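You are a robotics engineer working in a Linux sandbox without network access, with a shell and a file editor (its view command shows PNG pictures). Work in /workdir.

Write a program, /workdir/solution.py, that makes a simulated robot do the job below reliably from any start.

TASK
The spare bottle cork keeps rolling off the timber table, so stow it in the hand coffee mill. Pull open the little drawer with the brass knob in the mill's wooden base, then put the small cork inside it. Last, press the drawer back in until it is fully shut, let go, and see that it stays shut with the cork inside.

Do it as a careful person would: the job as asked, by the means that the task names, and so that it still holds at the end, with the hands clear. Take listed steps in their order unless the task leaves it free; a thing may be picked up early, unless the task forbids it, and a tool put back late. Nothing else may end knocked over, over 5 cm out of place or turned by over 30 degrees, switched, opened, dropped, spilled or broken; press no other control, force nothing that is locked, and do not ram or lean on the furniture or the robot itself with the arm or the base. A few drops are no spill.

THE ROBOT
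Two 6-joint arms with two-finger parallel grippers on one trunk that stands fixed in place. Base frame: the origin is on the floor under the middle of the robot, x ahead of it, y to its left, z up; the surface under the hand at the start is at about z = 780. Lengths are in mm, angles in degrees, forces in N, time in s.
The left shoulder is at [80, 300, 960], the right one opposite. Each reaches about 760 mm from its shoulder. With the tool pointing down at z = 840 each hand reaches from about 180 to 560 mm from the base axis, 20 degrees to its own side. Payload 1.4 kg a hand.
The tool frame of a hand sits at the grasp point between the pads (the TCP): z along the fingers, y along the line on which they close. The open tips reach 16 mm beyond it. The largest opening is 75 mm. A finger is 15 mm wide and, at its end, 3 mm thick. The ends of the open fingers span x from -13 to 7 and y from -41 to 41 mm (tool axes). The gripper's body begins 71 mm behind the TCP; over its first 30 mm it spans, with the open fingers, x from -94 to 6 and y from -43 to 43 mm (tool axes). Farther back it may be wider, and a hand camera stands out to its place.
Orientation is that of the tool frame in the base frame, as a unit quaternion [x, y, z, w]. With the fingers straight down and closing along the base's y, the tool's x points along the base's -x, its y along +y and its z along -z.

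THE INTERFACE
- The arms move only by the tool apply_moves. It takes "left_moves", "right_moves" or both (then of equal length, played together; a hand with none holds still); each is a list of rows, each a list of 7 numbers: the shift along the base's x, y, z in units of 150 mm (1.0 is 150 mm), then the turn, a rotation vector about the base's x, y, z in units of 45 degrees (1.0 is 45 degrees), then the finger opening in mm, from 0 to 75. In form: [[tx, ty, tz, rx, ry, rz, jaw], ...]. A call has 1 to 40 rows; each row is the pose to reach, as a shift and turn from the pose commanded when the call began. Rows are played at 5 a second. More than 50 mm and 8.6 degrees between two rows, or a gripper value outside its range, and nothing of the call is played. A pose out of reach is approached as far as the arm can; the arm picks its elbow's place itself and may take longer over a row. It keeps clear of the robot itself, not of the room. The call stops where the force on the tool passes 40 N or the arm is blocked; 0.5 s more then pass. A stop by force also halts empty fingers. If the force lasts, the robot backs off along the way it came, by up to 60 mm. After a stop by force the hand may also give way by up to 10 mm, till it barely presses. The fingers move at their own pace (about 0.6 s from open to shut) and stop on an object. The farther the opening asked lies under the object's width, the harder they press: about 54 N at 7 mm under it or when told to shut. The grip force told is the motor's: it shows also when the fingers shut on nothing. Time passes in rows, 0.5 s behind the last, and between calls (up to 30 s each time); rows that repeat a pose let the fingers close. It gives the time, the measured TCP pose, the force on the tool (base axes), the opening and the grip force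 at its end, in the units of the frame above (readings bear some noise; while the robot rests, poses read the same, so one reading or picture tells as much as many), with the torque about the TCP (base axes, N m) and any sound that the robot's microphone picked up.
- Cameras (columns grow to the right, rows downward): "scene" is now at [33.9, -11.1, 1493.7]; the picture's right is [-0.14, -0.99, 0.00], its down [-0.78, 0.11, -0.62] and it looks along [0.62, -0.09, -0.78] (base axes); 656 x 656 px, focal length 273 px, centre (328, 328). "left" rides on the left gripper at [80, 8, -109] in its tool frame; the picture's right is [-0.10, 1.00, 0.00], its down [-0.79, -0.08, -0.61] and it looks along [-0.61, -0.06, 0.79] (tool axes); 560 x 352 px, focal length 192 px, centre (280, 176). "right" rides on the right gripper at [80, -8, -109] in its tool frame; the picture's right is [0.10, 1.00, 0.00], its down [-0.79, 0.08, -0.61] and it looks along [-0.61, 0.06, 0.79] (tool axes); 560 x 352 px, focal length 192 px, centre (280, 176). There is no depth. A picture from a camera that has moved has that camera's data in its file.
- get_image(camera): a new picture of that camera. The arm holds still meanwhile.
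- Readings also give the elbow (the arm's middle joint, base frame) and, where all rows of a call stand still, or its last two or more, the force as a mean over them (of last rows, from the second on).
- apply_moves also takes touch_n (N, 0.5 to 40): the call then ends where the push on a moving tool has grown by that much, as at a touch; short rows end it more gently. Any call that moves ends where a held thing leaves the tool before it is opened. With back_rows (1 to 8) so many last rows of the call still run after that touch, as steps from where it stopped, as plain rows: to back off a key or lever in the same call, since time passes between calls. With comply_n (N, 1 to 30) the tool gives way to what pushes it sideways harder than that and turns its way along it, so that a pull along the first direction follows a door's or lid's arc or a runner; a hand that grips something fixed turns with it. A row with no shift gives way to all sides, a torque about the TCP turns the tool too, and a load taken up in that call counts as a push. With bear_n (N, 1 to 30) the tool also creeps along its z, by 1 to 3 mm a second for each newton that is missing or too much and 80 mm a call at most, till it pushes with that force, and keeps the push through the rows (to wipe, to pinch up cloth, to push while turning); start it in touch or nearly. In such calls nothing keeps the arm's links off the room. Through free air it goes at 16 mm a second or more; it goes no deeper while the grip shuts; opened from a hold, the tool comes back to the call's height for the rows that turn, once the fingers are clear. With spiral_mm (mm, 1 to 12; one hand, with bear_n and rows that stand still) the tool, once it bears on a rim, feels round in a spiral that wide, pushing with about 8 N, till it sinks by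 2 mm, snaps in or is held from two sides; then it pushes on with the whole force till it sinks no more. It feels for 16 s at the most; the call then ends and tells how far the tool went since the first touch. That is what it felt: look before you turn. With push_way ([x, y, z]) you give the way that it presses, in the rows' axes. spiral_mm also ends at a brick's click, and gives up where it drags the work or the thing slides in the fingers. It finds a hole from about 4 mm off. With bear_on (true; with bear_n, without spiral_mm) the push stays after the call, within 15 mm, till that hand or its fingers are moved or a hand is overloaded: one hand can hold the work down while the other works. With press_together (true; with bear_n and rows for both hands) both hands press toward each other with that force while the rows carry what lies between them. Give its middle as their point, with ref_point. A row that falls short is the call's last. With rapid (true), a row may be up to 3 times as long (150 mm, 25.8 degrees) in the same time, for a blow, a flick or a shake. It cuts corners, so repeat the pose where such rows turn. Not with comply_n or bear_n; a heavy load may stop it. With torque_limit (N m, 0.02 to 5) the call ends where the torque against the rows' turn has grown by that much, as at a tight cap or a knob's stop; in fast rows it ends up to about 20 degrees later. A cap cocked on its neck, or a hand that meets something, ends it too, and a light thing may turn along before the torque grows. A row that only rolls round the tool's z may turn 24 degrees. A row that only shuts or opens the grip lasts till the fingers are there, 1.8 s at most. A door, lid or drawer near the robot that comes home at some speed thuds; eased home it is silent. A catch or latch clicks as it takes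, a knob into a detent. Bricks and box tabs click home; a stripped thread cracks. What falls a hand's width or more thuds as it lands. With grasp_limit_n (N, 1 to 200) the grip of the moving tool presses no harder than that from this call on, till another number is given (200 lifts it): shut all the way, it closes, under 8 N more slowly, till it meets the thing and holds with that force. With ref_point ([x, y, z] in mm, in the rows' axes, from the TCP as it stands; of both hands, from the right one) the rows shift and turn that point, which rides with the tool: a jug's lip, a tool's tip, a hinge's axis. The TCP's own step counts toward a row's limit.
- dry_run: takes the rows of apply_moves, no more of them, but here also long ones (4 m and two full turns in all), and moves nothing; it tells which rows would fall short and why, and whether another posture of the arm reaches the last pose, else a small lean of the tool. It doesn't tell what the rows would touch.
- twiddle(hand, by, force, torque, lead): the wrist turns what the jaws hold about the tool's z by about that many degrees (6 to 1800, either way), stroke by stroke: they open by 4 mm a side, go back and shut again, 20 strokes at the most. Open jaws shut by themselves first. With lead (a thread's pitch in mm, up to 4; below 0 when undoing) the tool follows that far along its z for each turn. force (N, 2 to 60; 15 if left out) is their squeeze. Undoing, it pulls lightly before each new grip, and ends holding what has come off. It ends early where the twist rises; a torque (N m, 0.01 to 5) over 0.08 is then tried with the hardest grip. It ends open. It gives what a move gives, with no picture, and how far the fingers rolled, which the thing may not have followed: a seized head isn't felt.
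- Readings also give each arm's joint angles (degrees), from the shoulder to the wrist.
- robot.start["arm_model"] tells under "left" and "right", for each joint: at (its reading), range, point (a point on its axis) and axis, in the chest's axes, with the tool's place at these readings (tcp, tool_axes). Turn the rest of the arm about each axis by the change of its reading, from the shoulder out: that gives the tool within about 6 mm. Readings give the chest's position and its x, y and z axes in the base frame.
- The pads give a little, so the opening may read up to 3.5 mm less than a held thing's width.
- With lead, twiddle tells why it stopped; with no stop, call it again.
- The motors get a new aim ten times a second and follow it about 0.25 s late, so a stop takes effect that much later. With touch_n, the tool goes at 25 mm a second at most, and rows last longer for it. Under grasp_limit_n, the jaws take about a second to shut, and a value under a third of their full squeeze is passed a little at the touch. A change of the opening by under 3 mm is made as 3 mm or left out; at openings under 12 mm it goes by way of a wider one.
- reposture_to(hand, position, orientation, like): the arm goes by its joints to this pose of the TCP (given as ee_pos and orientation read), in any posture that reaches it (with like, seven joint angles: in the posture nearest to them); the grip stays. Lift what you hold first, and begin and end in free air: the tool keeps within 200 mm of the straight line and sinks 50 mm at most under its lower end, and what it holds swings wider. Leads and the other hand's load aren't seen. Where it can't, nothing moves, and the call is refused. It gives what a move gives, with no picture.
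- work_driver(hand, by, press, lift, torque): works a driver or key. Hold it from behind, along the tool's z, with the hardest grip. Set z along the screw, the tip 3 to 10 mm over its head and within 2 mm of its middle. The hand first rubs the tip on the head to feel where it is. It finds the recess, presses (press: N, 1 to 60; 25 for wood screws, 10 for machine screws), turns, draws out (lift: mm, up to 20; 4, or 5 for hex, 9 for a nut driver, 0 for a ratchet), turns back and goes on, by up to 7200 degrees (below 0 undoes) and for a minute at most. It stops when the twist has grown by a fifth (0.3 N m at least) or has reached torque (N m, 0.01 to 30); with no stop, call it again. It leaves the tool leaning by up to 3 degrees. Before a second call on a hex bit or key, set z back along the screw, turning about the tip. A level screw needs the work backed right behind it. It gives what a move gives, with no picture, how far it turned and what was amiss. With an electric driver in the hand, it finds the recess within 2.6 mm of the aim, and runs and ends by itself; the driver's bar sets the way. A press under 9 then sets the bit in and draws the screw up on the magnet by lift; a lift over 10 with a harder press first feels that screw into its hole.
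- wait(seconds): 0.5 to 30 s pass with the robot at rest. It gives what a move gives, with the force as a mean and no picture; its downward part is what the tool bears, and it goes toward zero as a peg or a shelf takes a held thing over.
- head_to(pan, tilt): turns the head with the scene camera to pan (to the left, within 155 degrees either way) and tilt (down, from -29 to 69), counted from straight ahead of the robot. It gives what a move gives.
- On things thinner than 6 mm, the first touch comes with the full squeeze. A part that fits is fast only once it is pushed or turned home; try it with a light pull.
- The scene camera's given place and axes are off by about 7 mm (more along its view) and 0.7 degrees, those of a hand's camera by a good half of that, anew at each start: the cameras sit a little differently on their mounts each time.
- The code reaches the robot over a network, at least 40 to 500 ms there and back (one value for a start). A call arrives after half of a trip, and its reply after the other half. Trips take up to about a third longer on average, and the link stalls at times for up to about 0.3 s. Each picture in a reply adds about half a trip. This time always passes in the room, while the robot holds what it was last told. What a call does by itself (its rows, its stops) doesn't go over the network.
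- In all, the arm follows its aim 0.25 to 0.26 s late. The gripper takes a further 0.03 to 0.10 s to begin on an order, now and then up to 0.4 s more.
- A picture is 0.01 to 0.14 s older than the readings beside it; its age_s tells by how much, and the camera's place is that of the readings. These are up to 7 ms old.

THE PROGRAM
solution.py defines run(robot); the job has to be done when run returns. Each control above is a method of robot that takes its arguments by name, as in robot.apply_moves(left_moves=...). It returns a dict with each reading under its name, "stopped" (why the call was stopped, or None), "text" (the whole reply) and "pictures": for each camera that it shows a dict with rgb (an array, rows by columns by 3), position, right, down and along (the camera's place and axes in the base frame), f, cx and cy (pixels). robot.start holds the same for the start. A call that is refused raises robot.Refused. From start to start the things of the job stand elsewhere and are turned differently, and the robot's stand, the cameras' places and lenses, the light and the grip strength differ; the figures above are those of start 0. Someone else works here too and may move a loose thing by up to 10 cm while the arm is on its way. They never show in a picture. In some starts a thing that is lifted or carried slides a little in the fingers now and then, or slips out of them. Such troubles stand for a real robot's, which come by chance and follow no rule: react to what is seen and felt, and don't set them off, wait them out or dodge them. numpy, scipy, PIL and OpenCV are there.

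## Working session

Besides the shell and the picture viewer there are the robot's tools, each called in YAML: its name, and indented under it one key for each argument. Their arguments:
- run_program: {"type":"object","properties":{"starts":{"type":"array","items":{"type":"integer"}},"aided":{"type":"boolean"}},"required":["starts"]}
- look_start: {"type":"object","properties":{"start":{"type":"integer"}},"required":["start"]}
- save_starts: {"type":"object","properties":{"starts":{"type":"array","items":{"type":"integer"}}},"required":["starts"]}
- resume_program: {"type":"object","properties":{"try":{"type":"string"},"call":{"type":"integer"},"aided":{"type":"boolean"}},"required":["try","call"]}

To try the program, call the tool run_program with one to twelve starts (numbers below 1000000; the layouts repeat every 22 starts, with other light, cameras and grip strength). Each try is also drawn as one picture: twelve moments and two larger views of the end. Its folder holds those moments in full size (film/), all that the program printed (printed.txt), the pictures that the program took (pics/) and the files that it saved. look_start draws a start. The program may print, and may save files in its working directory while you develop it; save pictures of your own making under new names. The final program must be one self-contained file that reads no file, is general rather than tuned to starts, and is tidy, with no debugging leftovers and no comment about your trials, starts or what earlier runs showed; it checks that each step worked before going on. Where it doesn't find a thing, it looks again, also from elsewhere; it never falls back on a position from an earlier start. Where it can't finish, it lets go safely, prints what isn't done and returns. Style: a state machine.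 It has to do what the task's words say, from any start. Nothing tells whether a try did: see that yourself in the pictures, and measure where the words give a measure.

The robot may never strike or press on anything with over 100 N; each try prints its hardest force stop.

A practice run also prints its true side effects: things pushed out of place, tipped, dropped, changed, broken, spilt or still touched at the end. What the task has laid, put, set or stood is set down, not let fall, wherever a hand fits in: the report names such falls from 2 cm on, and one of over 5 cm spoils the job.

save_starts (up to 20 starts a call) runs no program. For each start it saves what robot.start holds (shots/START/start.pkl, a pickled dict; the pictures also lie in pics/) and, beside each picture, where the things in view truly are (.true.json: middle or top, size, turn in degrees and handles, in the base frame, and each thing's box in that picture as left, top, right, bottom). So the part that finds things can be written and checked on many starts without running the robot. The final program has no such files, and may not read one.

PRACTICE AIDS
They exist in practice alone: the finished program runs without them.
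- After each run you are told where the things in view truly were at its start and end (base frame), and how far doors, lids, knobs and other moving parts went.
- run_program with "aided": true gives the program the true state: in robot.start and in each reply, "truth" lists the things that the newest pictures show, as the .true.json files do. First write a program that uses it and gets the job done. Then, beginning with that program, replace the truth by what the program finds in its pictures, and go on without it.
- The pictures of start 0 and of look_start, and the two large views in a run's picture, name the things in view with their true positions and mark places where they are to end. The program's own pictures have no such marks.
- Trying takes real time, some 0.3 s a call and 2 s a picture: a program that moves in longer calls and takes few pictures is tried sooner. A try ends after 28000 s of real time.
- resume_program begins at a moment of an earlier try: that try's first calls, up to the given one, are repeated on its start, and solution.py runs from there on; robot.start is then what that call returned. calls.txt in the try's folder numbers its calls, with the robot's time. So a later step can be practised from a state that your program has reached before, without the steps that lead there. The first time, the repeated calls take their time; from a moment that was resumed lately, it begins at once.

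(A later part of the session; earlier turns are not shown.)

```bash
cd /workdir && cat dev/cf.py dev/cf2.py dev/cf3.py
```

```text
exec(open('dev/corks.py').read().rsplit("if __name__",1)[0])
class Close:
    AXES = np.vstack([UP, -UP, ring(0.997, -0.077, 0, 337.5, 16)])
    EPS=0.012; DIL=5
    def __init__(self, picture, known, near):
        self.picture, self.near = picture, near
        self.size = 20 * picture.f / ((near - picture.eye)@picture.frame[:3,2])
        self.open = picture.free.copy()
        for thing in known: cover(self.open, picture, thing, 0)
        sl=[s*np.float32([1,1.5,1]) for s in picture.slopes]
        xx, yy, xy = ((sl[a] * sl[b]).sum(-1) for a, b in ((0, 0), (1, 1), (0, 1)))
        self.grain = cv2.merge([xx - yy, 2 * xy]) / (cv2.dilate(xx + yy, np.ones((3,3))) + self.EPS ** 2)[..., None]*picture.free[...,None]
        self.outl={sp:[Thing(CORK).outline(np.array([150.0, 0.0, z]), sp) for z in (-80.0, 80.0)] for sp in (2.0,4.0)}
    def frames(self, places, axes):
        y = unit(np.cross(axes, self.picture.eye - places))
        return pose(np.stack([np.cross(y, axes), y, np.broadcast_to(axes, y.shape)], axis=-1), places)
    def edges(self, frames, blur, sp=2.0):
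        scores = np.zeros(len(frames)); g=cv2.GaussianBlur(self.grain,(0,0),blur) if blur else self.grain
        top = ((self.picture.eye - frames[:, :3, 3]) * frames[:, :3, 2]).sum(1) > 0
        for (points, tangents), part in zip(self.outl[sp], (~top, top)):
            if part.any():
                px,n=self.picture.trace(placed(frames[part], points), placed(frames[part], tangents, 0))
                s=sample(g,px); scores[part]=(s[...,0]*(n[...,0]**2-n[...,1]**2)+2*s[...,1]*n[...,0]*n[...,1]).mean(1)
        return scores
    def pool(self, radius, rng, N=60):
        p=self.picture
        places=self.near*[1,1,0]+grid(*[np.arange(-radius,radius,3.0)]*2,[TABLE_Z])
        places=places[np.linalg.norm((places-self.near)[:,:2],axis=1)<radius]
        px=p.project(places+12*UP)
        places=places[np.unique((px/(self.size/9)).astype(int),axis=0,return_index=True)[1]]
        places=places[(sample(self.open,p.project(places))+sample(self.open,p.project(places+20*UP))>0.5)&(sample(p.free,p.project(places+12*UP))>0.5)]
        frames=[self.frames(places+(9.2+5.8*abs(a[2]))*UP,a) for a in self.AXES[[0,*range(2,10)]]]
        scores=np.concatenate([self.edges(f,self.size/16,4.0) for f in frames]); frames=np.vstack(frames)
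        o=np.argsort(-scores)[:4000]; frames,scores=frames[o],scores[o]
        frames=frames[peaks(np.hstack([frames[:,:3,3],9*frames[:,:3,2]]),scores,9,N)]
        frames=np.vstack([frames,self.frames(frames[:,:3,3],frames[:,:3,2]*np.where(frames[:,2:3,2]>0.5,-1,[-1,-1,1]))])
        for spread in (1,0.8,0.6,0.4,0.3,0.2):
            K=24
            pl,ax=np.repeat(frames[:,:3,3],K,0),np.repeat(frames[:,:3,2],K,0)
            st=rng.normal(0,spread,(len(pl),5)); st[::K]=0
            pl=pl+1.3*st[:,:3]+(pl-p.eye)*0.05*st[:,3:4]
            ax=np.einsum('nij,nj->ni',turns(UP,10*st[:,4]),ax)
            fr=self.frames(pl,ax)
            sc=(self.edges(fr,max(0.4,spread*self.size/22))-self.prior(fr)).reshape(-1,K)
            frames=fr.reshape(-1,K,4,4)[np.arange(len(sc)),sc.argmax(1)]; scores=sc.max(1)
            o=np.argsort(-scores)[:int(0.85*len(scores))]; frames,scores=frames[o],scores[o]
        return frames,scores
    def prior(self,fr): return 0.02*((fr[:,2,3]-TABLE_Z-9.2-5.8*np.abs(fr[:,2,2]))/7)**2
def known(e): return [Thing(STAND),Thing(MILL+drawer_solids(e['out']),e['mill'])]+[Thing(globals()[n],f) for n,f in e['clutter']]
def job(e):
    return Close(pic(e),known(e),e['near']).pool(130,np.random.default_rng(0))
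def off(e,fr):
    if e['true'] is None: return np.full(len(fr),999.)
    eye=e['frame'][:3,3]; r=unit(e['true']-eye)
    return np.linalg.norm(unit(fr[:,:3,3]-eye)-r,axis=1)*np.linalg.norm(e['true']-eye)
def report(D,res,show=True):
    T,F,bad=[],[],[]
    for e,(fr,sc) in zip(D,res):
        d=off(e,fr); i=sc.argmax()
        F.append(sc[d>30].max(initial=-1))
        if e['shown']:
            ok=(d<16)&((np.abs(fr[:,2,2])<0.5)==(45<e['tilt']<135))
            T.append(sc[ok].max(initial=-1))
            if not ok[i]: bad.append((e,fr[i],sc[i],d[i]))
    q=lambda x,p: ' '.join(f'{v:.2f}' for v in np.quantile(x,p))
    print('true',q(T,[0.02,.05,.1,.25,.5]),'false',q(F,[.5,.75,.9,.98,1]),'bad',len(bad),'far',sum(b[3]>30 for b in bad))
    if show: sheet([tile(dict(e,near=e['true']),f,s,40,2) for e,f,s,d in bad[:40]],10,'dev/m1.png')
if __name__=='__main__':
    from multiprocessing import Pool
    cv2.setNumThreads(1)
    D=pickle.load(open('dev/corkset.pkl','rb')); t=time.time()
    res=Pool(2).map(job,D); print(time.time()-t)
    pickle.dump(res,open('dev/pool.pkl','wb')); report(D,res)
exec(open('dev/cf.py').read().rsplit("if __name__",1)[0])
def feats(c,fr):
    p=c.picture; out=[]
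    light,red,yellow=cv2.split(p.tones-wood_tone(p))
    brown=ramp(np.hypot(red-0.07,yellow-0.03),0.32,0.2); warmth=red+0.6*yellow-0.25*light
    broad=without_seams(warmth,3.5+0.15*c.size)
    for f in fr:
        eye=apply(np.linalg.inv(f),p.eye)
        parts=list(CORK[0].outline(eye,1.2))
        pts,tg=map(np.vstack,zip(*parts)); px,n=p.trace(apply(f,pts),tg@f[:3,:3].T)
        s=sample(c.grain,px); v=s[:,0]*(n[:,0]**2-n[:,1]**2)+2*s[:,1]*n[:,0]*n[:,1]
        s=sample(p.grain,px); v2=s[:,0]*(n[:,0]**2-n[:,1]**2)+2*s[:,1]*n[:,0]*n[:,1]
        ctr=p.project(f[:3,3]); n=n*np.sign(((px-ctr)*n).sum(1))[:,None]
        ax=unit(p.project(apply(f,[0,0,1]))-ctr); rel=px-ctr
        sec=((np.arctan2(rel@ax,rel@ax[::-1]*0+rel[:,0]*ax[1]-rel[:,1]*ax[0])+np.pi)/(2*np.pi)*8).astype(int)%8
        sv=np.sort([v[sec==k].mean() if (sec==k).any() else 0 for k in range(8)])
        T=[sample(p.tones,px+d*n)*[1,1.5,1] for d in(-3.5,-1.3,1.3,3.5)]
        sm=lambda a: cv2.blur(np.float32(a)[:,None],(1,5))[:,0]
        near,far=sm(T[2]-T[1]),sm(T[3]-T[0]); st=np.maximum((near*far).sum(1),0)
        fl=np.vstack([ring(10.8-2.3*(z+15)/30,z,-55,55,7) for z in np.linspace(-12,12,13)])
        fp=p.project(apply(f,fl)); L=sample(p.tones,fp).reshape(13,7,3)
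        da=np.linalg.norm(np.diff(L,axis=0),axis=-1)
        prof=np.median(L[...,0],axis=0)
        ep=p.project(apply(f,np.vstack([ring(r,15*np.sign(eye[2]),count=k) for r,k in((2,4),(6,10))]))); E=sample(p.tones,ep)
        around=p.project(apply(f,CorkFinder.AROUND))
        ground=np.sort(sample(broad,around))[-4:].mean(); gm=np.median(sample(warmth,around))
        w=sample(warmth,fp); cosv=abs(unit(eye)[2])
        Lg=sample(p.tones[...,0],around)
        out.append(dict(edge=v.mean(),old=v2.mean(),low=sv[:3].mean(),step=(st/(st+0.04**2)).mean(),step2=(st/(st+0.15**2)).mean(),vs=(np.maximum(v,0)*st/(st+0.04**2)).mean(),
            along=np.tanh(da/0.1).mean(),rough=np.tanh(np.abs(np.diff(prof,2))/0.4).mean(),across=np.tanh(np.ptp(prof)/0.2),face=np.tanh(E.std(0).sum()/0.15)*cosv,
            warm=np.tanh((w-ground)/0.15).mean(),warm2=np.tanh((w-gm)/0.1).mean(),wlow=np.tanh((np.quantile(w,0.15)-gm)/0.1),wabs=np.tanh(w/0.15).mean(),brown=sample(brown,fp).mean(),
            prior=c.prior(f[None])[0],stand=float(f[2,2]>0.5),head=float(f[2,2]<-0.5),size=np.log(np.linalg.norm(np.diff(px,axis=0),axis=1).clip(0,3).sum()),free=sample(p.free,px).mean(),open=sample(c.open,fp).mean(),cosv=cosv))
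    return out
def job2(e):
    c=Close(pic(e),known(e),e['near']); fr,sc=c.pool(130,np.random.default_rng(0),100)
    return fr,feats(c,fr)
if __name__=='__main__':
    from multiprocessing import Pool
    cv2.setNumThreads(1)
    D=pickle.load(open('dev/corkset.pkl','rb'))
    pickle.dump(Pool(2).map(job2,D),open('dev/pool.pkl','wb'))
exec(open('dev/cf.py').read().rsplit("if __name__",1)[0])
from scipy.optimize import minimize
from scipy.special import logsumexp
D=pickle.load(open('dev/corkset.pkl','rb')); R=pickle.load(open('dev/pool.pkl','rb'))
names=list(R[0][1][0]); n=max(len(r[1]) for r in R)
X=np.array([np.resize(np.array([[f[k] for k in names] for f in r[1]]),(n,len(names))) for r in R]); FR=[np.resize(r[0],(n,4,4)) for r in R]
OK=np.array([(off(e,fr)<16)&((np.abs(fr[:,2,2])<0.5)==(45<(e['tilt'] or 0)<135))&e['shown'] for e,fr in zip(D,FR)])
OK=np.hstack([OK,~OK.any(1,keepdims=True)]); print('no true in pool',sum(o[-1] and e['shown'] for o,e in zip(OK,D)))
def fit(ks):
    x=X[...,[names.index(k) for k in ks]]
    def loss(w):
        s=np.hstack([x@w[1:],np.full((len(x),1),w[0])])
        return (logsumexp(s,1)-logsumexp(np.where(OK,s,-1e9),1)).mean()+1e-4*(w[1:]**2).sum()
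    r=minimize(loss,np.zeros(len(ks)+1)); return r.fun,r.x,x
ks=[]
for _ in range(9):
    b=min((fit(ks+[k])[0],k) for k in names if k not in ks); ks.append(b[1]); print(b[1],round(b[0],3),end='; ')
l,w,x=fit(ks); print(dict(zip(['none']+ks,w.round(1).tolist())))
report(D,[(fr,xx@w[1:]) for fr,xx in zip(FR,x)])
```

```bash
cd /workdir && cat src/i_job.py
```

```text
class State(Enum):
    RAISE_ARMS = auto()
    SURVEY = auto()
    CHOOSE = auto()
    SEEK_CORK = auto()
    OPEN_DRAWER = auto()
    CHECK_OPEN = auto()
    PICK_CORK = auto()
    SET_CORK_DOWN = auto()
    STOW_CORK = auto()
    LOOK_IN_DRAWER = auto()
    SHUT_DRAWER = auto()
    CHECK_SHUT = auto()
    RECOVER = auto()
    GIVE_UP = auto()
    RETIRE = auto()
    END = auto()


class Job:
    """The state machine: each state is the method of its name, which returns the next state."""

    PARK = [10.0, 75.0, 70.0, 90.0, 0.0]
    VISITS = 8

    def __init__(self, robot):
        self.link, self.scene, self.rng = Link(robot), Scene(), np.random.default_rng(0)
        self.arms = [Arm(self.link, side) for side in ("left", "right")]
        self.plan = {arm: Planner(arm, self.scene) for arm in self.arms}
        self.pans = cycle(robot.start["head pan, tilt"][0] + np.array([0, -45, 45, -95, 95]))
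        self.worker = self.knob_grasp = self.bare_table = self.over_tray = self.empty_tray = None
        self.hunches, self.tried = [], []
        self.may_be_stowed = self.stowed = self.shut = False
        self.visits = Counter()

    def run(self):
        state = State.RAISE_ARMS
        while state is not State.END:
            self.visits[state] += 1
            if state not in (State.CHOOSE, State.RECOVER) and self.visits[state] > self.VISITS:
                state = State.GIVE_UP
            print('==', state.name, self.link.readings['time_s'], round(time.process_time()))  #DEV
            try:
                state = getattr(self, state.name.lower())()
            except (Setback, self.link.robot.Refused) as trouble:
                print(f"{state.name.lower()}: {trouble}")
                state = {State.GIVE_UP: State.RETIRE, State.RETIRE: State.END}.get(state, State.RECOVER)
        if not self.stowed:
            print("Not done: the cork is not in the drawer.")
        if not self.shut and (self.stowed or self.scene.out > SHUT):
            print("Not done: the drawer is not seen to be shut.")

    # Looking with the head

    def park(self, arm, turret=45.0):
        goal = np.array([-turret, *self.PARK])
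        if np.abs(goal - arm.joints).max() > 4:
            arm.follow(self.plan[arm].route(goal, 40.0))

    def overview(self, pan):
        """A head picture, pieced together from several where a parked arm hides part of the table."""
        self.link.call("head_to", pan=float(np.clip(pan, -150, 150)), tilt=55.0)
        places = grid(np.arange(-800, 930, 8), np.arange(-1160, 1160, 8), [TABLE_Z])
        reach = np.min([np.linalg.norm((places - arm.model.base)[:, :2], axis=1) for arm in self.arms], axis=0)
        places = places[(reach < 860) & (Thing(STAND).distance(places) > 20)]
        eye = turn(pan * UP) @ [30, 0, 1490]
        wanted = places[np.linalg.norm(places - turn(pan * UP) @ [580, 0, TABLE_Z], axis=1) < 360][::7]
        data = seen = None
        for _ in range(3):
            hidden = np.zeros(len(wanted), bool)
            for arm in self.arms:
                covers = {turret: ~arm.clear_of(unit(wanted - eye), eye, [-turret, *self.PARK])
                          for turret in (45, 20, 0, -30, 70, 100)}
                turret = min(covers, key=lambda turret: covers[turret].sum() + 0.5 * abs(turret - 45))
                hidden |= covers[turret]
                self.park(arm, turret)
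            fresh = self.link.picture("scene")
            picture = Picture(fresh)
            rays = picture.rays(np.indices(picture.free.shape)[::-1].transpose(1, 2, 0))
            clear = np.all([arm.clear_of(rays, picture.eye, arm.joints) for arm in self.arms], axis=0)
            if data is None:
                data, seen = dict(fresh), clear
            data["rgb"], seen = np.where((clear & ~seen)[..., None], fresh["rgb"], data["rgb"]), seen | clear
            wanted = wanted[hidden]
            if len(wanted) < 30:
                break
        picture = Picture(data)
        picture.free = seen.astype(np.float32)
        return Overview(picture, places)

    def study_table(self, overview):
        """Notes the crockery and the likeliest places of the cork."""
        scene, picture = self.scene, overview.picture
        last_seen, scene.clutter, scene.cork = scene.cork, [], None
        scene.clutter = overview.crockery(scene.things())
        found = CorkFinder(picture, scene.things(), apply(scene.mill, [200, 0, 0])).find(520, 0)
        print('cork candidates', [(round(float(s), 2), f[:2, 3].round().tolist(), round(f[2, 2])) for s, f in found[:4]])  #DEV
        self.hunches = [frame for score, frame in found if score > 0.22 and self.worth_a_look(frame[:3, 3])][:3]
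        if last_seen is not None:
            self.hunches.insert(1, last_seen)
        scene.cork = self.hunches.pop(0) if self.hunches else None
        feet = np.vstack([apply(thing.frame, ring(40, 0)) for thing in scene.things(cork=False)[1:]])
        hull, places = cv2.convexHull(feet[:, :2].astype(np.float32)), overview.frames[::7, :3, 3]
        places = places[[cv2.pointPolygonTest(hull, (x, y), False) > 0 for x, y, _ in places.tolist()]]
        self.bare_table = places[np.min([thing.distance(places) for thing in scene.things(cork=False)], axis=0) > 15]
        print('clutter', [(len(t.solids), t.solids[0].length, t.frame[:2, 3].round().tolist(), round(turn_of(t.frame[:3, :3])[2])) for t in scene.clutter])  #DEV
        note('scene', picture, scene, 0, scene.cork)  #DEV

    def worth_a_look(self, place):
        reach = min(np.linalg.norm((place - arm.model.base)[:2]) for arm in self.arms)
        return reach < 680 and all(np.linalg.norm((place - other)[:2]) > 50 for other in self.tried)

    # Looking with a hand

    def mill_view(self, arm):
        """Takes the hand to where it sees the mill from its own side, and measures the drawer from there."""
        scene = self.scene
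        front = apply(scene.mill, [70, 0, 200])
        way = (arm.model.base - front) * [1, 1, 0]
        near = arm.camera_at(front + max(170, np.linalg.norm(way) - 430) * unit(way))
        marks = [[0, 0, 240], *grid([-60, 60], [-60, 60], [8, 89]), *grid([70 + scene.out, 96 + scene.out], [-50, 50], [48])]
        for margin in (30, 45, 60) if arm.model.knows_room else (50, 60, 75):
            self.plan[arm].travel(self.plan[arm].vantage(near, 90, apply(scene.mill, marks), margin), margin)
            if self.gauge(arm):
                return
        raise Setback(f"the {arm.side} hand's camera does not make out the mill")

    def gauge(self, arm):
        """Finds the hand's true place by the mill and how far the drawer is out; gives the picture if both show."""
        picture = arm.look()
        score = register(picture, Thing(MILL, self.scene.mill), (7, 2) if arm.model.knows_room else (10, 3.2), self.rng)
        note('mill', picture, self.scene, score)  #DEV
        out, shown = measure_drawer(picture, self.scene.mill)
        print('drawer out', out, shown, score)  #DEV
        if score < 0.36 or shown < 0.22:
            return None
        self.scene.out = out
        self.locate(arm, picture, (2, 0.6))
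        return picture

    def locate(self, arm, picture, doubt=(4, 1.0)):
        score = register(picture, self.scene.whole_mill(), doubt, self.rng)
        seen = picture.frame @ np.linalg.inv(arm.mount)
        print('fix', round(score, 2), step_between(arm.tool, seen))  #DEV
        note('fix', picture, self.scene, score)  #DEV
        if score < 0.33:
            raise Setback(f"the mill is not where the {arm.side} hand expects it")
        arm.model.learn(arm.joints, seen, self.scene.mill[:3, 3])

    def tray_plan(self):
        """The tones inside the open drawer as a plan, always seen from the same posture."""
        self.make_room_for(self.worker, KNOB_JAW)
        self.worker.follow(self.plan[self.worker].route(self.over_tray, 25))
        picture = self.gauge(self.worker)
        if picture is None:
            raise Setback("the hand's camera does not make out the open drawer")
        return sample(picture.tones, picture.project(apply(self.scene.mill, TRAY)))

    def spot_cork(self, arm, known, radius, axes):
        near, picture = self.scene.cork[:3, 3], arm.look()
        found = CorkFinder(picture, known, near).find(radius, 6, axes)
        print('cork seen', [(round(float(s), 2), (f[:3, 3] - near).round().tolist(), round(f[2, 2])) for s, f in found[:1]], near)  #DEV
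        note('cork', picture, self.scene, *(found[0] if found else [0]), near=near, radius=radius, axes=axes, truth=self.link.truth)  #DEV
        return found[0][1] if found and found[0][0] > 0.2 else None

    def picker(self):
        """The arm that is to take the cork, and its grasp."""
        offers = []
        for arm in sorted(self.arms, key=lambda arm: arm is not self.worker):
            merit, grasp = self.plan[arm].cork_grasp(self.scene.cork)
            offers.append((merit, arm, grasp))
            if merit > 10:
                break
        return max(offers, key=lambda offer: offer[0] + 4 * (offer[1] is self.worker))

    def make_room_for(self, arm, jaw):
        for other in self.arms:
            if other is not arm:
                self.park(other)
        arm.jaw = jaw

    def drawer_clearance(self, places):
        """How far places lie from all that the drawer and the hand on its knob sweep."""
        outs, hand = np.linspace(0, TRAVEL, 6), hand_balls(KNOB_JAW)
        tools = shifted(self.knob_grasp, np.outer(outs, self.scene.axis))
        balls = np.linalg.norm(places[:, None, None] - placed(tools, hand[:, :3]), axis=-1) - hand[:, 3]
        drawers = [Thing(drawer_solids(out), self.scene.mill).distance(places) for out in outs]
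        return np.minimum(balls.min((1, 2)), np.min(drawers, axis=0))

    def work_drawer(self, goal, firmness):
        """Takes the knob, slides the drawer to the goal, lets go and measures where it is."""
        arm, scene = self.worker, self.scene
        grasp = shifted(self.knob_grasp, scene.out * scene.axis)
        self.plan[arm].travel(backed(grasp, 40), 22)
        arm.line(backed(grasp, 32))
        self.locate(arm, arm.look())
        arm.way_out = backed(grasp, 40)
        arm.line(grasp, 8, exact=True)
        if not 19 < arm.grip(0, grasp_limit_n=200) < 28:
            raise Setback("the fingers missed the knob")
        way = scene.axis * np.sign(goal - scene.out)
        gone = arm.slide(way, abs(goal - scene.out), firmness)
        scene.out = np.clip(scene.out + gone * way @ scene.axis, 0, TRAVEL)
        arm.withdraw(KNOB_JAW)

    # States

    def raise_arms(self):
        for arm in self.arms:
            arm.rise(1050)
            arm.follow([np.array([arm.joints[0], *self.PARK])])
        return State.SURVEY

    def survey(self):
        pan = next(self.pans)
        overview = self.overview(pan)
        mill = overview.mill()
        if mill is None:
            return State.SURVEY
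        x, y, _ = apply(mill, [200, 0, 0])
        front = np.degrees(np.arctan2(y, x))
        if abs(front - pan) > 15:
            overview = self.overview(front)
            mill = overview.mill()
            if mill is None:
                return State.SURVEY
        self.scene.mill, self.pans = mill, cycle(front + np.array([0, -25, 25]))
        print('mill', mill[:3, 3], turn_of(mill[:3, :3]))  #DEV
        self.study_table(overview)
        grasps = {arm: self.plan[arm].knob_grasp() for arm in self.arms}
        self.worker = max(grasps, key=lambda arm: grasps[arm][0] - 0.1 * np.linalg.norm(apply(mill, KNOB) - arm.model.base))
        merit, self.knob_grasp = grasps[self.worker]
        if merit < -3:
            print("No hand has room to work the drawer.")
            return State.GIVE_UP
        return State.CHOOSE

    def choose(self):
        scene = self.scene
        if scene.mill is None:
            return State.RAISE_ARMS
        if self.stowed:
            return State.SHUT_DRAWER
        if any(arm.held is not None for arm in self.arms):
            return State.STOW_CORK if self.worker.held is not None and scene.out >= OPEN else State.SET_CORK_DOWN
        if scene.out >= OPEN and self.empty_tray is None:
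            return State.CHECK_OPEN
        if self.may_be_stowed:
            return State.LOOK_IN_DRAWER
        if scene.cork is None:
            return State.SEEK_CORK
        if scene.out < OPEN and self.drawer_clearance(scene.cork[None, :3, 3] + 8 * UP)[0] > 28:
            return State.OPEN_DRAWER
        return State.PICK_CORK

    def seek_cork(self):
        if self.hunches:
            self.scene.cork = self.hunches.pop(0)
            return State.PICK_CORK
        overview = self.overview(next(self.pans))
        self.study_table(overview)
        if self.scene.cork is None:
            places = self.bare_table + 15 * UP
            hidden = np.any([thing.hides(places, overview.picture.eye) for thing in self.scene.things()], axis=0)
            self.hunches = [pose(np.eye(3), place) for place in places[hidden] if self.worth_a_look(place)][:1]
        return State.CHOOSE

    def open_drawer(self):
        self.make_room_for(self.worker, KNOB_JAW)
        self.mill_view(self.worker)
        self.knob_grasp, self.empty_tray = self.plan[self.worker].knob_grasp()[1], None
        if self.scene.out < OPEN:
            self.work_drawer(TRAVEL, 15)
        return State.CHOOSE

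    def check_open(self):
        arm, mill = self.worker, self.scene.mill
        arm.jaw = KNOB_JAW
        marks = apply(mill, [[100, 0, 35], *grid([60, 100, 150], [-50, 0, 50], [60]), *grid([0], [-70, 70], [8, 150])])
        tool = self.plan[arm].vantage(arm.camera_at(apply(mill, [120, 0, 280])), 90, marks, 30)
        self.over_tray = arm.model.inverse(tool)[0]
        self.empty_tray = self.tray_plan()
        return State.CHOOSE

    def pick_cork(self):
        scene = self.scene
        merit, arm, grasp = self.picker()
        plan = self.plan[arm]
        self.make_room_for(arm, CORK_JAW)
        if not arm.model.knows_room:
            self.mill_view(arm)
        plan.travel(plan.vantage(backed(grasp, 75), 25, scene.cork[:3, 3] + np.vstack([0 * UP, ring(30, 0)]), 35))
        cork = self.spot_cork(arm, scene.things(cork=False), 130, CorkFinder.AXES)
        if cork is None:
            self.tried.append(scene.cork[:3, 3])
            scene.cork = None
            return State.CHOOSE
        scene.cork, self.hunches, self.tried = cork, [], []
        merit, taker, grasp = self.picker()
        if taker is not arm:
            return State.CHOOSE
        if merit < -8:
            raise Setback("no hand has room to take the cork")
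        plan.travel(backed(grasp, 45), 22)
        arm.way_out = backed(grasp, 60)
        for back in (30, 0):
            arm.line(backed(grasp, back))
            cork = self.spot_cork(arm, [], 40, [scene.cork[:3, 2]])
            if cork is None or np.linalg.norm((cork - scene.cork)[:3, 3]) > 12 + back / 3:
                raise Setback("the cork is no longer where it was")
            grasp, scene.cork = shifted(grasp, cork[:3, 3] - scene.cork[:3, 3]), cork
        arm.line(grasp, 8, exact=True)
        if not 13 < arm.grip(0, grasp_limit_n=25) < 35:
            raise Setback("the fingers missed the cork")
        arm.hold(scene.cork)
        scene.cork = None
        arm.line(shifted(arm.tool, 35 * UP))
        return State.CHOOSE

    def set_cork_down(self):
        arm = next(arm for arm in self.arms if arm.held is not None)
        places = self.bare_table
        places = places[np.min([thing.distance(places) for thing in self.scene.things()], axis=0) > 50]
        places = np.vstack([places[self.drawer_clearance(places + 23 * UP) > 45], apply(self.scene.mill, [[250, 0, 0]])])
        merit, tool = self.plan[arm].set_down(self.plan[self.worker], places)
        if merit < 0:
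            raise Setback("there is no free place for the cork")
        self.put_down(arm, tool)
        return State.CHOOSE

    def put_down(self, arm, tool):
        self.plan[arm].travel(shifted(tool, 30 * UP), 22)
        arm.way_out = backed(tool, 60)
        arm.line(shifted(tool, 6 * UP), 8, exact=True)
        arm.line(shifted(tool, -3 * UP), 3)
        self.scene.cork = tool @ arm.held
        arm.withdraw(CORK_JAW)

    def stow_cork(self):
        arm, plan = self.worker, self.plan[self.worker]
        merit, (inside, above) = plan.stowing()
        if merit < -6:
            raise Setback("the hand has no room in the drawer")
        self.may_be_stowed = True
        plan.travel(above, 25)
        self.locate(arm, arm.look())
        arm.way_out = above
        for share in (0.25, 1.0):
            arm.line(shifted(above, share * (inside - above)[:3, 3]), 8, exact=True)
        arm.withdraw(arm.gap + LET_GO)
        return State.LOOK_IN_DRAWER

    def look_in_drawer(self):
        change = novelty(self.tray_plan(), self.empty_tray)
        print('tray change', change)  #DEV
        self.stowed, self.may_be_stowed = change > 0.04, False
        if self.stowed:
            self.scene.cork = None
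        return State.CHOOSE

    def shut_drawer(self):
        self.make_room_for(self.worker, KNOB_JAW)
        self.work_drawer(-8, 10 + 20 * self.visits[State.SHUT_DRAWER])
        self.mill_view(self.worker)
        return State.CHECK_SHUT if self.scene.out < SHUT else State.SHUT_DRAWER

    def check_shut(self):
        self.link.call("wait", seconds=2.0)
        self.mill_view(self.worker)
        self.shut = self.scene.out < SHUT
        return State.RETIRE if self.shut else State.SHUT_DRAWER

    def recover(self):
        for arm in self.arms:
            if arm.held is not None and arm.grip(0) < 10:
                self.scene.cork = pose(np.eye(3), [*apply(arm.tool, CORK_PAD)[:2], TABLE_Z + 15])
                arm.withdraw(20)
                self.hunches, self.tried = [], []
                self.study_table(self.overview(next(self.pans)))
            elif arm.held is not None:
                arm.back_out()
            elif arm.way_out is not None:
                arm.withdraw(max(arm.gap + LET_GO, 36) if arm.jaw == 0 else arm.jaw)
        return State.CHOOSE

    def give_up(self):
        for arm in self.arms:
            if arm.held is not None:
                arm.back_out()
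                self.put_down(arm, arm.taken)
            elif arm.way_out is not None:
                arm.withdraw(KNOB_JAW)
        return State.RETIRE

    def retire(self):
        for arm in self.arms:
            self.park(arm)
        return State.END


def run(robot):
    Job(robot).run()
```

```bash
cd /workdir && cat src/a_kin.py src/b_geo.py src/c_models.py
```

```text
"""Stows the cork in the drawer of the hand coffee mill. Lengths are in mm, angles in degrees."""
from collections import Counter
from enum import Enum, auto
from itertools import cycle

import cv2
import numpy as np
from scipy.optimize import least_squares
from scipy.spatial.transform import Rotation

TABLE_Z = 780.0
UP = np.array([0.0, 0.0, 1.0])


def unit(v):
    v = np.asarray(v, float)
    return v / np.maximum(np.linalg.norm(v, axis=-1, keepdims=True), 1e-9)


def pose(rotation, position):
    rotation, position = np.asarray(rotation, float), np.asarray(position, float)
    out = np.zeros(np.broadcast_shapes(rotation.shape[:-2], position.shape[:-1]) + (4, 4))
    out[..., :3, :3], out[..., :3, 3], out[..., 3, 3] = rotation, position, 1.0
    return out


def turn(vector_deg):
    return Rotation.from_rotvec(vector_deg, degrees=True).as_matrix()


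def turn_of(rotation):
    return Rotation.from_matrix(rotation).as_rotvec(degrees=True)


def apply(frame, points):
    return np.asarray(points, float) @ frame[:3, :3].T + frame[:3, 3]


def shifted(frame, shift):
    return pose(frame[..., :3, :3], frame[..., :3, 3] + shift)


def backed(tools, distance):
    return shifted(tools, -distance * tools[..., :3, 2])


def turns(axis, angles):
    return turn(np.outer(angles, axis))


def moved(step, pivot):
    """The rigid motions (..., 6): a shift in mm, and a turn in degrees about the pivot."""
    step = np.asarray(step, float)
    rotation = turn(step[..., 3:])
    return pose(rotation, step[..., :3] + pivot - rotation @ pivot)


def nudged(frames, step):
    """Frames shifted, and turned about their own origins, by steps of shape (..., 6)."""
    return pose(turn(step[..., 3:]) @ frames[..., :3, :3], frames[..., :3, 3] + step[..., :3])


def step_between(first, second):
    rotation = second[..., :3, :3] @ np.swapaxes(first[..., :3, :3], -1, -2)
    return np.concatenate([second[..., :3, 3] - first[..., :3, 3], turn_of(rotation)], axis=-1)


class Kinematics:
    """Closed-form kinematics of one arm: a turret, three pitch joints, a yaw and a roll."""

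    UPPER, FORE, FORE_BEND, WRIST = 264.0, 252.2, 13.77, 74.0
    TCP = np.array([44.0, 0.0, 166.6])

    def __init__(self, side, start):
        model = start["arm_model"][side]
        self.sign = 1.0 if side == "left" else -1.0
        self.limits = np.delete(np.array(model["range"]), 2, axis=0)
        self.limits[2, 0] = self.FORE_BEND + 15.0
        self.base = np.array([*model["point"][0][:2], 0.0]) + start["chest position"]

    def forward(self, joints):
        """Tool poses and the chain shoulder, elbow, wrist, hand for joints of shape (n, 6)."""
        q = np.radians(np.atleast_2d(joints)).T[..., None]
        heading = -self.sign * q[0]
        out = np.cos(heading) * [1, 0, 0] + np.sin(heading) * [0, 1, 0]
        across = np.cross(UP, out)

        def way(angle):
            return np.sin(angle) * out + np.cos(angle) * UP

        shoulder = self.base + 20.0 * out
        elbow = shoulder + self.UPPER * way(q[1])
        wrist = elbow + self.FORE * way(q[1] + q[2] - np.radians(self.FORE_BEND))
        pitch = q[1] + q[2] + q[3]
        hand = wrist + self.WRIST * way(pitch)
        yaw, roll = self.sign * (q[4] - np.pi / 2), -self.sign * q[5]
        z = np.cos(yaw) * way(pitch) + np.sin(yaw) * across
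        x0 = way(pitch + np.pi / 2)
        x = np.cos(roll) * x0 + np.sin(roll) * np.cross(z, x0)
        axes = np.stack([x, np.cross(z, x), z], axis=-1)
        return pose(axes, hand + axes @ self.TCP), np.stack([shoulder, elbow, wrist, hand], axis=1)

    def inverse(self, tools):
        """Joints (n, 6) for tool poses; a pose out of reach gives a stretched elbow."""
        tools = tools.reshape(-1, 4, 4)
        x, z = tools[:, :3, 0], tools[:, :3, 2]
        hand = tools[:, :3, 3] - tools[:, :3, :3] @ self.TCP - self.base
        out = unit(hand * [1, 1, 0])
        pitch = np.arctan2((z * out).sum(1), z[:, 2]) % (2 * np.pi)
        yaw = np.arcsin(np.clip((z * np.cross(UP, out)).sum(1), -1, 1))
        x0 = np.cos(pitch)[:, None] * out - np.sin(pitch)[:, None] * UP
        roll = np.arctan2((x * np.cross(z, x0)).sum(1), (x * x0).sum(1))
        ahead = (hand * out).sum(1) - 20.0 - self.WRIST * np.sin(pitch)
        above = hand[:, 2] - self.WRIST * np.cos(pitch)
        fold = (ahead ** 2 + above ** 2 - self.UPPER ** 2 - self.FORE ** 2) / (2 * self.UPPER * self.FORE)
        bend = np.arccos(np.clip(fold, -1, 1))
        lift = np.arctan2(ahead, above) - np.arctan2(self.FORE * np.sin(bend), self.UPPER + self.FORE * np.cos(bend))
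        elbow = bend + np.radians(self.FORE_BEND)
        return np.degrees(np.stack([-self.sign * np.arctan2(out[:, 1], out[:, 0]), lift, elbow,
                                    pitch - lift - elbow, np.pi / 2 + self.sign * yaw, -self.sign * roll], axis=1))

    def spare(self, joints):
        """How many degrees the joints keep from their limits."""
        return np.minimum(joints - self.limits[:, 0], self.limits[:, 1] - joints).min(-1)


class TrueKinematics(Kinematics):
    """Where an arm really is in the surveyed room, learnt from sightings by its own camera."""

    REST = np.array([0.0, 27.0, 93.0, 60.0, 90.0, 0.0])
    SAG, NOISE = np.repeat([3.0, 0.6], 3), np.repeat([1.2, 0.5], 3)

    def __init__(self, side, start):
        super().__init__(side, start)
        self.offsets, self.room = np.zeros(6), np.eye(4)
        self.postures, self.sightings, self.weights = np.zeros((0, 6)), np.zeros((0, 4, 4)), np.zeros((0, 6))

    @property
    def knows_room(self):
        return len(self.postures) > 0

    def likeness(self, joints):
        return np.exp(-0.5 * (((joints[:, None] - self.postures) / 30.0) ** 2).sum(-1))

    def forward(self, joints):
        joints = np.atleast_2d(joints)
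        tools, chain = super().forward(joints + self.offsets)
        return nudged(self.room @ tools, self.likeness(joints) @ self.weights), apply(self.room, chain)

    def inverse(self, tools):
        sag = np.zeros((1, 6))
        for _ in range(2):
            joints = super().inverse(np.linalg.inv(self.room) @ nudged(tools, -sag)) - self.offsets
            sag = self.likeness(joints) @ self.weights
        return joints

    def learn(self, joints, seen, landmark):
        """Fits joint offsets, the survey's shift and turn about the landmark, and a smooth remainder."""
        self.postures, self.sightings = np.vstack([self.postures, joints]), np.vstack([self.sightings, [seen]])
        likeness = self.likeness(self.postures)
        scatter = np.kron(likeness, np.diag(self.SAG ** 2)) + np.kron(np.eye(len(likeness)), np.diag(self.NOISE ** 2))
        whiten, plain = np.linalg.inv(np.linalg.cholesky(scatter)), super().forward

        def misfit(values):
            self.offsets, self.room = values[:6], moved([*values[6:8], 0, 0, 0, values[8]], landmark)
            return step_between(self.room @ plain(self.postures + self.offsets)[0], self.sightings).ravel()

        def cost(values):
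            at_rest = step_between(*plain([self.REST, self.REST + values[:6]])[0])[:3]
            return np.concatenate([whiten @ misfit(values), values / ([3.0] * 6 + [12.0, 12.0, 1.5]), at_rest / 6.0])

        self.weights = np.linalg.solve(scatter, misfit(least_squares(cost, np.zeros(9)).x)).reshape(-1, 6) * self.SAG ** 2


class Block:
    """A box along the axes of its model."""

    def __init__(self, low, high):
        self.middle, self.half = np.add(high, low) / 2.0, np.subtract(high, low) / 2.0

    def distance(self, points):
        over = np.abs(points - self.middle) - self.half
        return np.linalg.norm(np.maximum(over, 0), axis=-1) + np.minimum(over.max(-1), 0)

    def outline(self, eye, spacing):
        for axis in range(3):
            count = max(int(2 * self.half[axis] / spacing), 1)
            along = np.outer((np.arange(count) + 0.5) / count * 2 - 1, np.eye(3)[axis])
            for corner in ([1, 1], [1, -1], [-1, 1], [-1, -1]):
                signs = np.insert(corner, axis, 0)
                if (signs * (eye - self.middle) > self.half).any():
                    yield self.middle + (signs + along) * self.half, np.tile(np.eye(3)[axis], (count, 1))


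class Cone:
    """A cylinder or blunt cone between two points."""

    def __init__(self, foot, head, foot_radius, head_radius=None):
        self.foot, self.axis = np.array(foot, float), unit(np.subtract(head, foot))
        self.length = np.linalg.norm(np.subtract(head, foot))
        self.radii = (foot_radius, foot_radius if head_radius is None else head_radius)
        self.flare = (self.radii[1] - self.radii[0]) / self.length

    def distance(self, points):
        height = (points - self.foot) @ self.axis
        spoke = np.linalg.norm(points - self.foot - height[..., None] * self.axis, axis=-1)
        side = spoke - self.radii[0] - self.flare * np.clip(height, 0, self.length)
        side = side / np.hypot(1, self.flare)
        end = np.maximum(-height, height - self.length)
        return np.hypot(np.maximum(side, 0), np.maximum(end, 0)) + np.minimum(np.maximum(side, end), 0)

    def outline(self, eye, spacing):
        height = (eye - self.foot) @ self.axis
        spoke = eye - self.foot - height * self.axis
        near, beside = unit(spoke), np.cross(self.axis, unit(spoke))
        horizon = (self.radii[0] + self.flare * height) / max(np.linalg.norm(spoke), 1e-6)
        for radius, level, faced in zip(self.radii, (0, self.length), (height < 0, height > self.length)):
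            angle = np.linspace(0, 2 * np.pi, max(int(2 * np.pi * radius / spacing), 20), endpoint=False)
            angle = angle[faced | (np.cos(angle) > horizon), None]
            yield (self.foot + level * self.axis + radius * (np.cos(angle) * near + np.sin(angle) * beside),
                   np.cos(angle) * beside - np.sin(angle) * near)
        count = max(int(self.length / spacing), 1)
        level = (np.arange(count)[:, None] + 0.5) / count * self.length
        for sign in (1, -1) if abs(horizon) < 1 else ():
            out = horizon * near + sign * np.sqrt(1 - horizon ** 2) * beside
            yield (self.foot + level * self.axis + (self.radii[0] + self.flare * level) * out,
                   np.tile(unit(self.axis + self.flare * out), (count, 1)))


class Thing:
    """Solids that stand together at one pose."""

    def __init__(self, solids, frame=np.eye(4)):
        self.solids, self.frame = solids, frame

    def distance(self, points):
        local = apply(np.linalg.inv(self.frame), points)
        return np.min([solid.distance(local) for solid in self.solids], axis=0)

    def hides(self, points, eye):
        """Whether the thing stands between each point and the eye."""
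        way, left = unit(eye - points), np.linalg.norm(eye - points, axis=-1)
        gone, hidden = np.full(len(points), 1.0), np.zeros(len(points), bool)
        for _ in range(24):
            free = self.distance(points + np.minimum(gone, left)[:, None] * way)
            hidden |= free < -0.3
            gone += np.maximum(free, 1.0 + 0.15 * gone)
        return hidden

    def outline(self, eye, spacing):
        """Points and tangents of the edges and contours that show from the eye."""
        local = apply(np.linalg.inv(self.frame), eye)
        points, tangents = map(np.vstack, zip(*(part for s in self.solids for part in s.outline(local, spacing))))
        points, tangents = apply(self.frame, points), tangents @ self.frame[:3, :3].T
        shown = ~self.hides(points, eye)
        return points[shown], tangents[shown]


KNOB = np.array([91.0, 0.0, 48.0])
FLOOR = 18.0
TRAVEL, OPEN, SHUT = 85.0, 76.0, 1.6
KNOB_PAD, CORK_PAD = np.array([-5.0, 0.0, 2.0]), np.array([-3.0, 0.0, 5.0])
FINGER_TIPS = np.array([[-13.0, 0.0, 16.0], [7.0, 0.0, 16.0]])
KNOB_JAW, CORK_JAW, LET_GO = 50.0, 55.0, 9.0
TRAY = np.dstack(np.meshgrid(np.arange(62, 132, 1.5), np.arange(-40, 41, 1.5), FLOOR + 15))


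def drawer_solids(out):
    solids = [Block([62.5 + out, -57, 12], [70 + out, 57, 85]),
              Cone([70 + out, 0, 48], [86 + out, 0, 48], 6), Cone([86 + out, 0, 48], [95.5 + out, 0, 48], 11.8)]
    if out > 5:
        solids += [Block([out - 42, y - 2, 14], [out + 57.5, y + 2, 63.5]) for y in (-44.5, 44.5)]
        solids.append(Block([out + 53.5, -45.5, 15], [out + 57.5, 45.5, 63.5]))
    return solids


MILL = [Block([-75, -84, 0], [76, 84, 8]), Block([-60, -60, 8], [60, 60, 89]),
        Cone([0, 0, 89], [0, 0, 165], 40.3), Cone([0, 0, 165], [0, 0, 223.5], 26, 56.5),
        Cone([42, 0, 116], [50, 0, 116], 16.3), Block([50, -4, 100], [69, 4, 132])]
CONTROLS = [Block([-14, 40, 116], [14, 120, 214]), Block([46, -9, 96], [74, 9, 137])]
JUG = [Cone([0, 0, 0], [0, 0, 170], 50), Block([50, -8, 30], [100, 8, 155])]
MUG = [Cone([0, 0, 0], [0, 0, 80], 39), Block([39, -6, 15], [75, 6, 70])]
JUG_HANDLE = [[60, 0, 148], [75, 0, 147], [90, 0, 135], [93, 0, 110], [93, 0, 85], [90, 0, 60]]
MUG_HANDLE = [[55, 0, 66], [66, 0, 60], [70, 0, 48], [67, 0, 35]]
PLATE = [Cone([0, 0, 0], [0, 0, 19], 70, 100), Cone([0, 0, 19], [0, 0, 44], 80, 62)]
STAND = [Block([-80, -440, 700], [160, 440, 893])]
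CORK = [Cone([0, 0, -15], [0, 0, 15], 10.8, 8.5)]


def hand_balls(gap, tips=True, held=None):
    """Balls (x, y, z, radius) in the tool frame that fill the hand at a finger opening."""
    balls = [(80, 0, -109, 22), (88, 0, -120, 24)]
    balls += [(x, 0, -128, 10) for x in (0, 20, 40, 60)]
    balls += [(-44, 0, z, 34) for z in (-115, -140, -167)]
    balls += [(x, y, -86, 19) for x in (-77, -44, -11) for y in (-28, 0, 28)]
    for side in (1, -1):
        for z, radius, xs in ((13, 3, (-9, -3, 4)), (2, 4, (-14, -5, 3)), (-12, 5, (-24, -11, 1)),
                              (-28, 7, (-38, -20, -3)), (-45, 10, (-58, -32, -7)), (-64, 13, (-80, -45, -10))):
            balls += [(x, side * (gap / 2 + radius), z, radius) for x in xs if tips or z < -20]
    if held is not None:
        balls += [(*apply(held, [0, 0, z]), 13) for z in (-6, 6)]
    return np.array(balls, float)


def arm_balls(kinematics, joints, hand):
    """Centres (n, m, 3) and radii (m) of balls that fill the arm at each set of joints."""
    tools, chain = kinematics.forward(joints)
    centres = [hand[:, :3] @ tools[:, :3, :3].transpose(0, 2, 1) + tools[:, None, :3, 3]]
    radii = [hand[:, 3]]
    for link, count, radius in ((0, 6, 45), (1, 7, 45), (2, 2, 42)):
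        share = np.linspace(0, 1, count + 1)[1:, None]
        centres.append(chain[:, None, link] * (1 - share) + chain[:, None, link + 1] * share)
        radii.append(np.full(count, radius))
    return np.concatenate(centres, axis=1), np.concatenate(radii)


def room_left(things, shoulder, centres, radii):
    """The least gap of an arm's balls to the things and the table, and of its hand's to its own shoulder."""
    own = np.where(radii < 40, np.linalg.norm(centres - shoulder, axis=-1) - 50, np.inf)
    free = np.min([own, centres[..., 2] - TABLE_Z] + [thing.distance(centres) for thing in things], axis=0)
    return (free - radii).min(-1)


class Scene:
    """What is known of the room. The mill's x axis points the way its drawer opens."""

    def __init__(self):
        self.mill, self.out, self.cork, self.clutter = None, 0.0, None, []

    @property
    def axis(self):
        return self.mill[:3, 0]

    def whole_mill(self, out=None):
        return Thing(MILL + drawer_solids(self.out if out is None else out), self.mill)

    def things(self, out=None, cork=True):
        things = [Thing(STAND), *self.clutter]
        if self.mill is not None:
            things += [self.whole_mill(out), Thing(CONTROLS, self.mill)]
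        if cork and self.cork is not None:
            things.append(Thing(CORK, self.cork))
        return things
```

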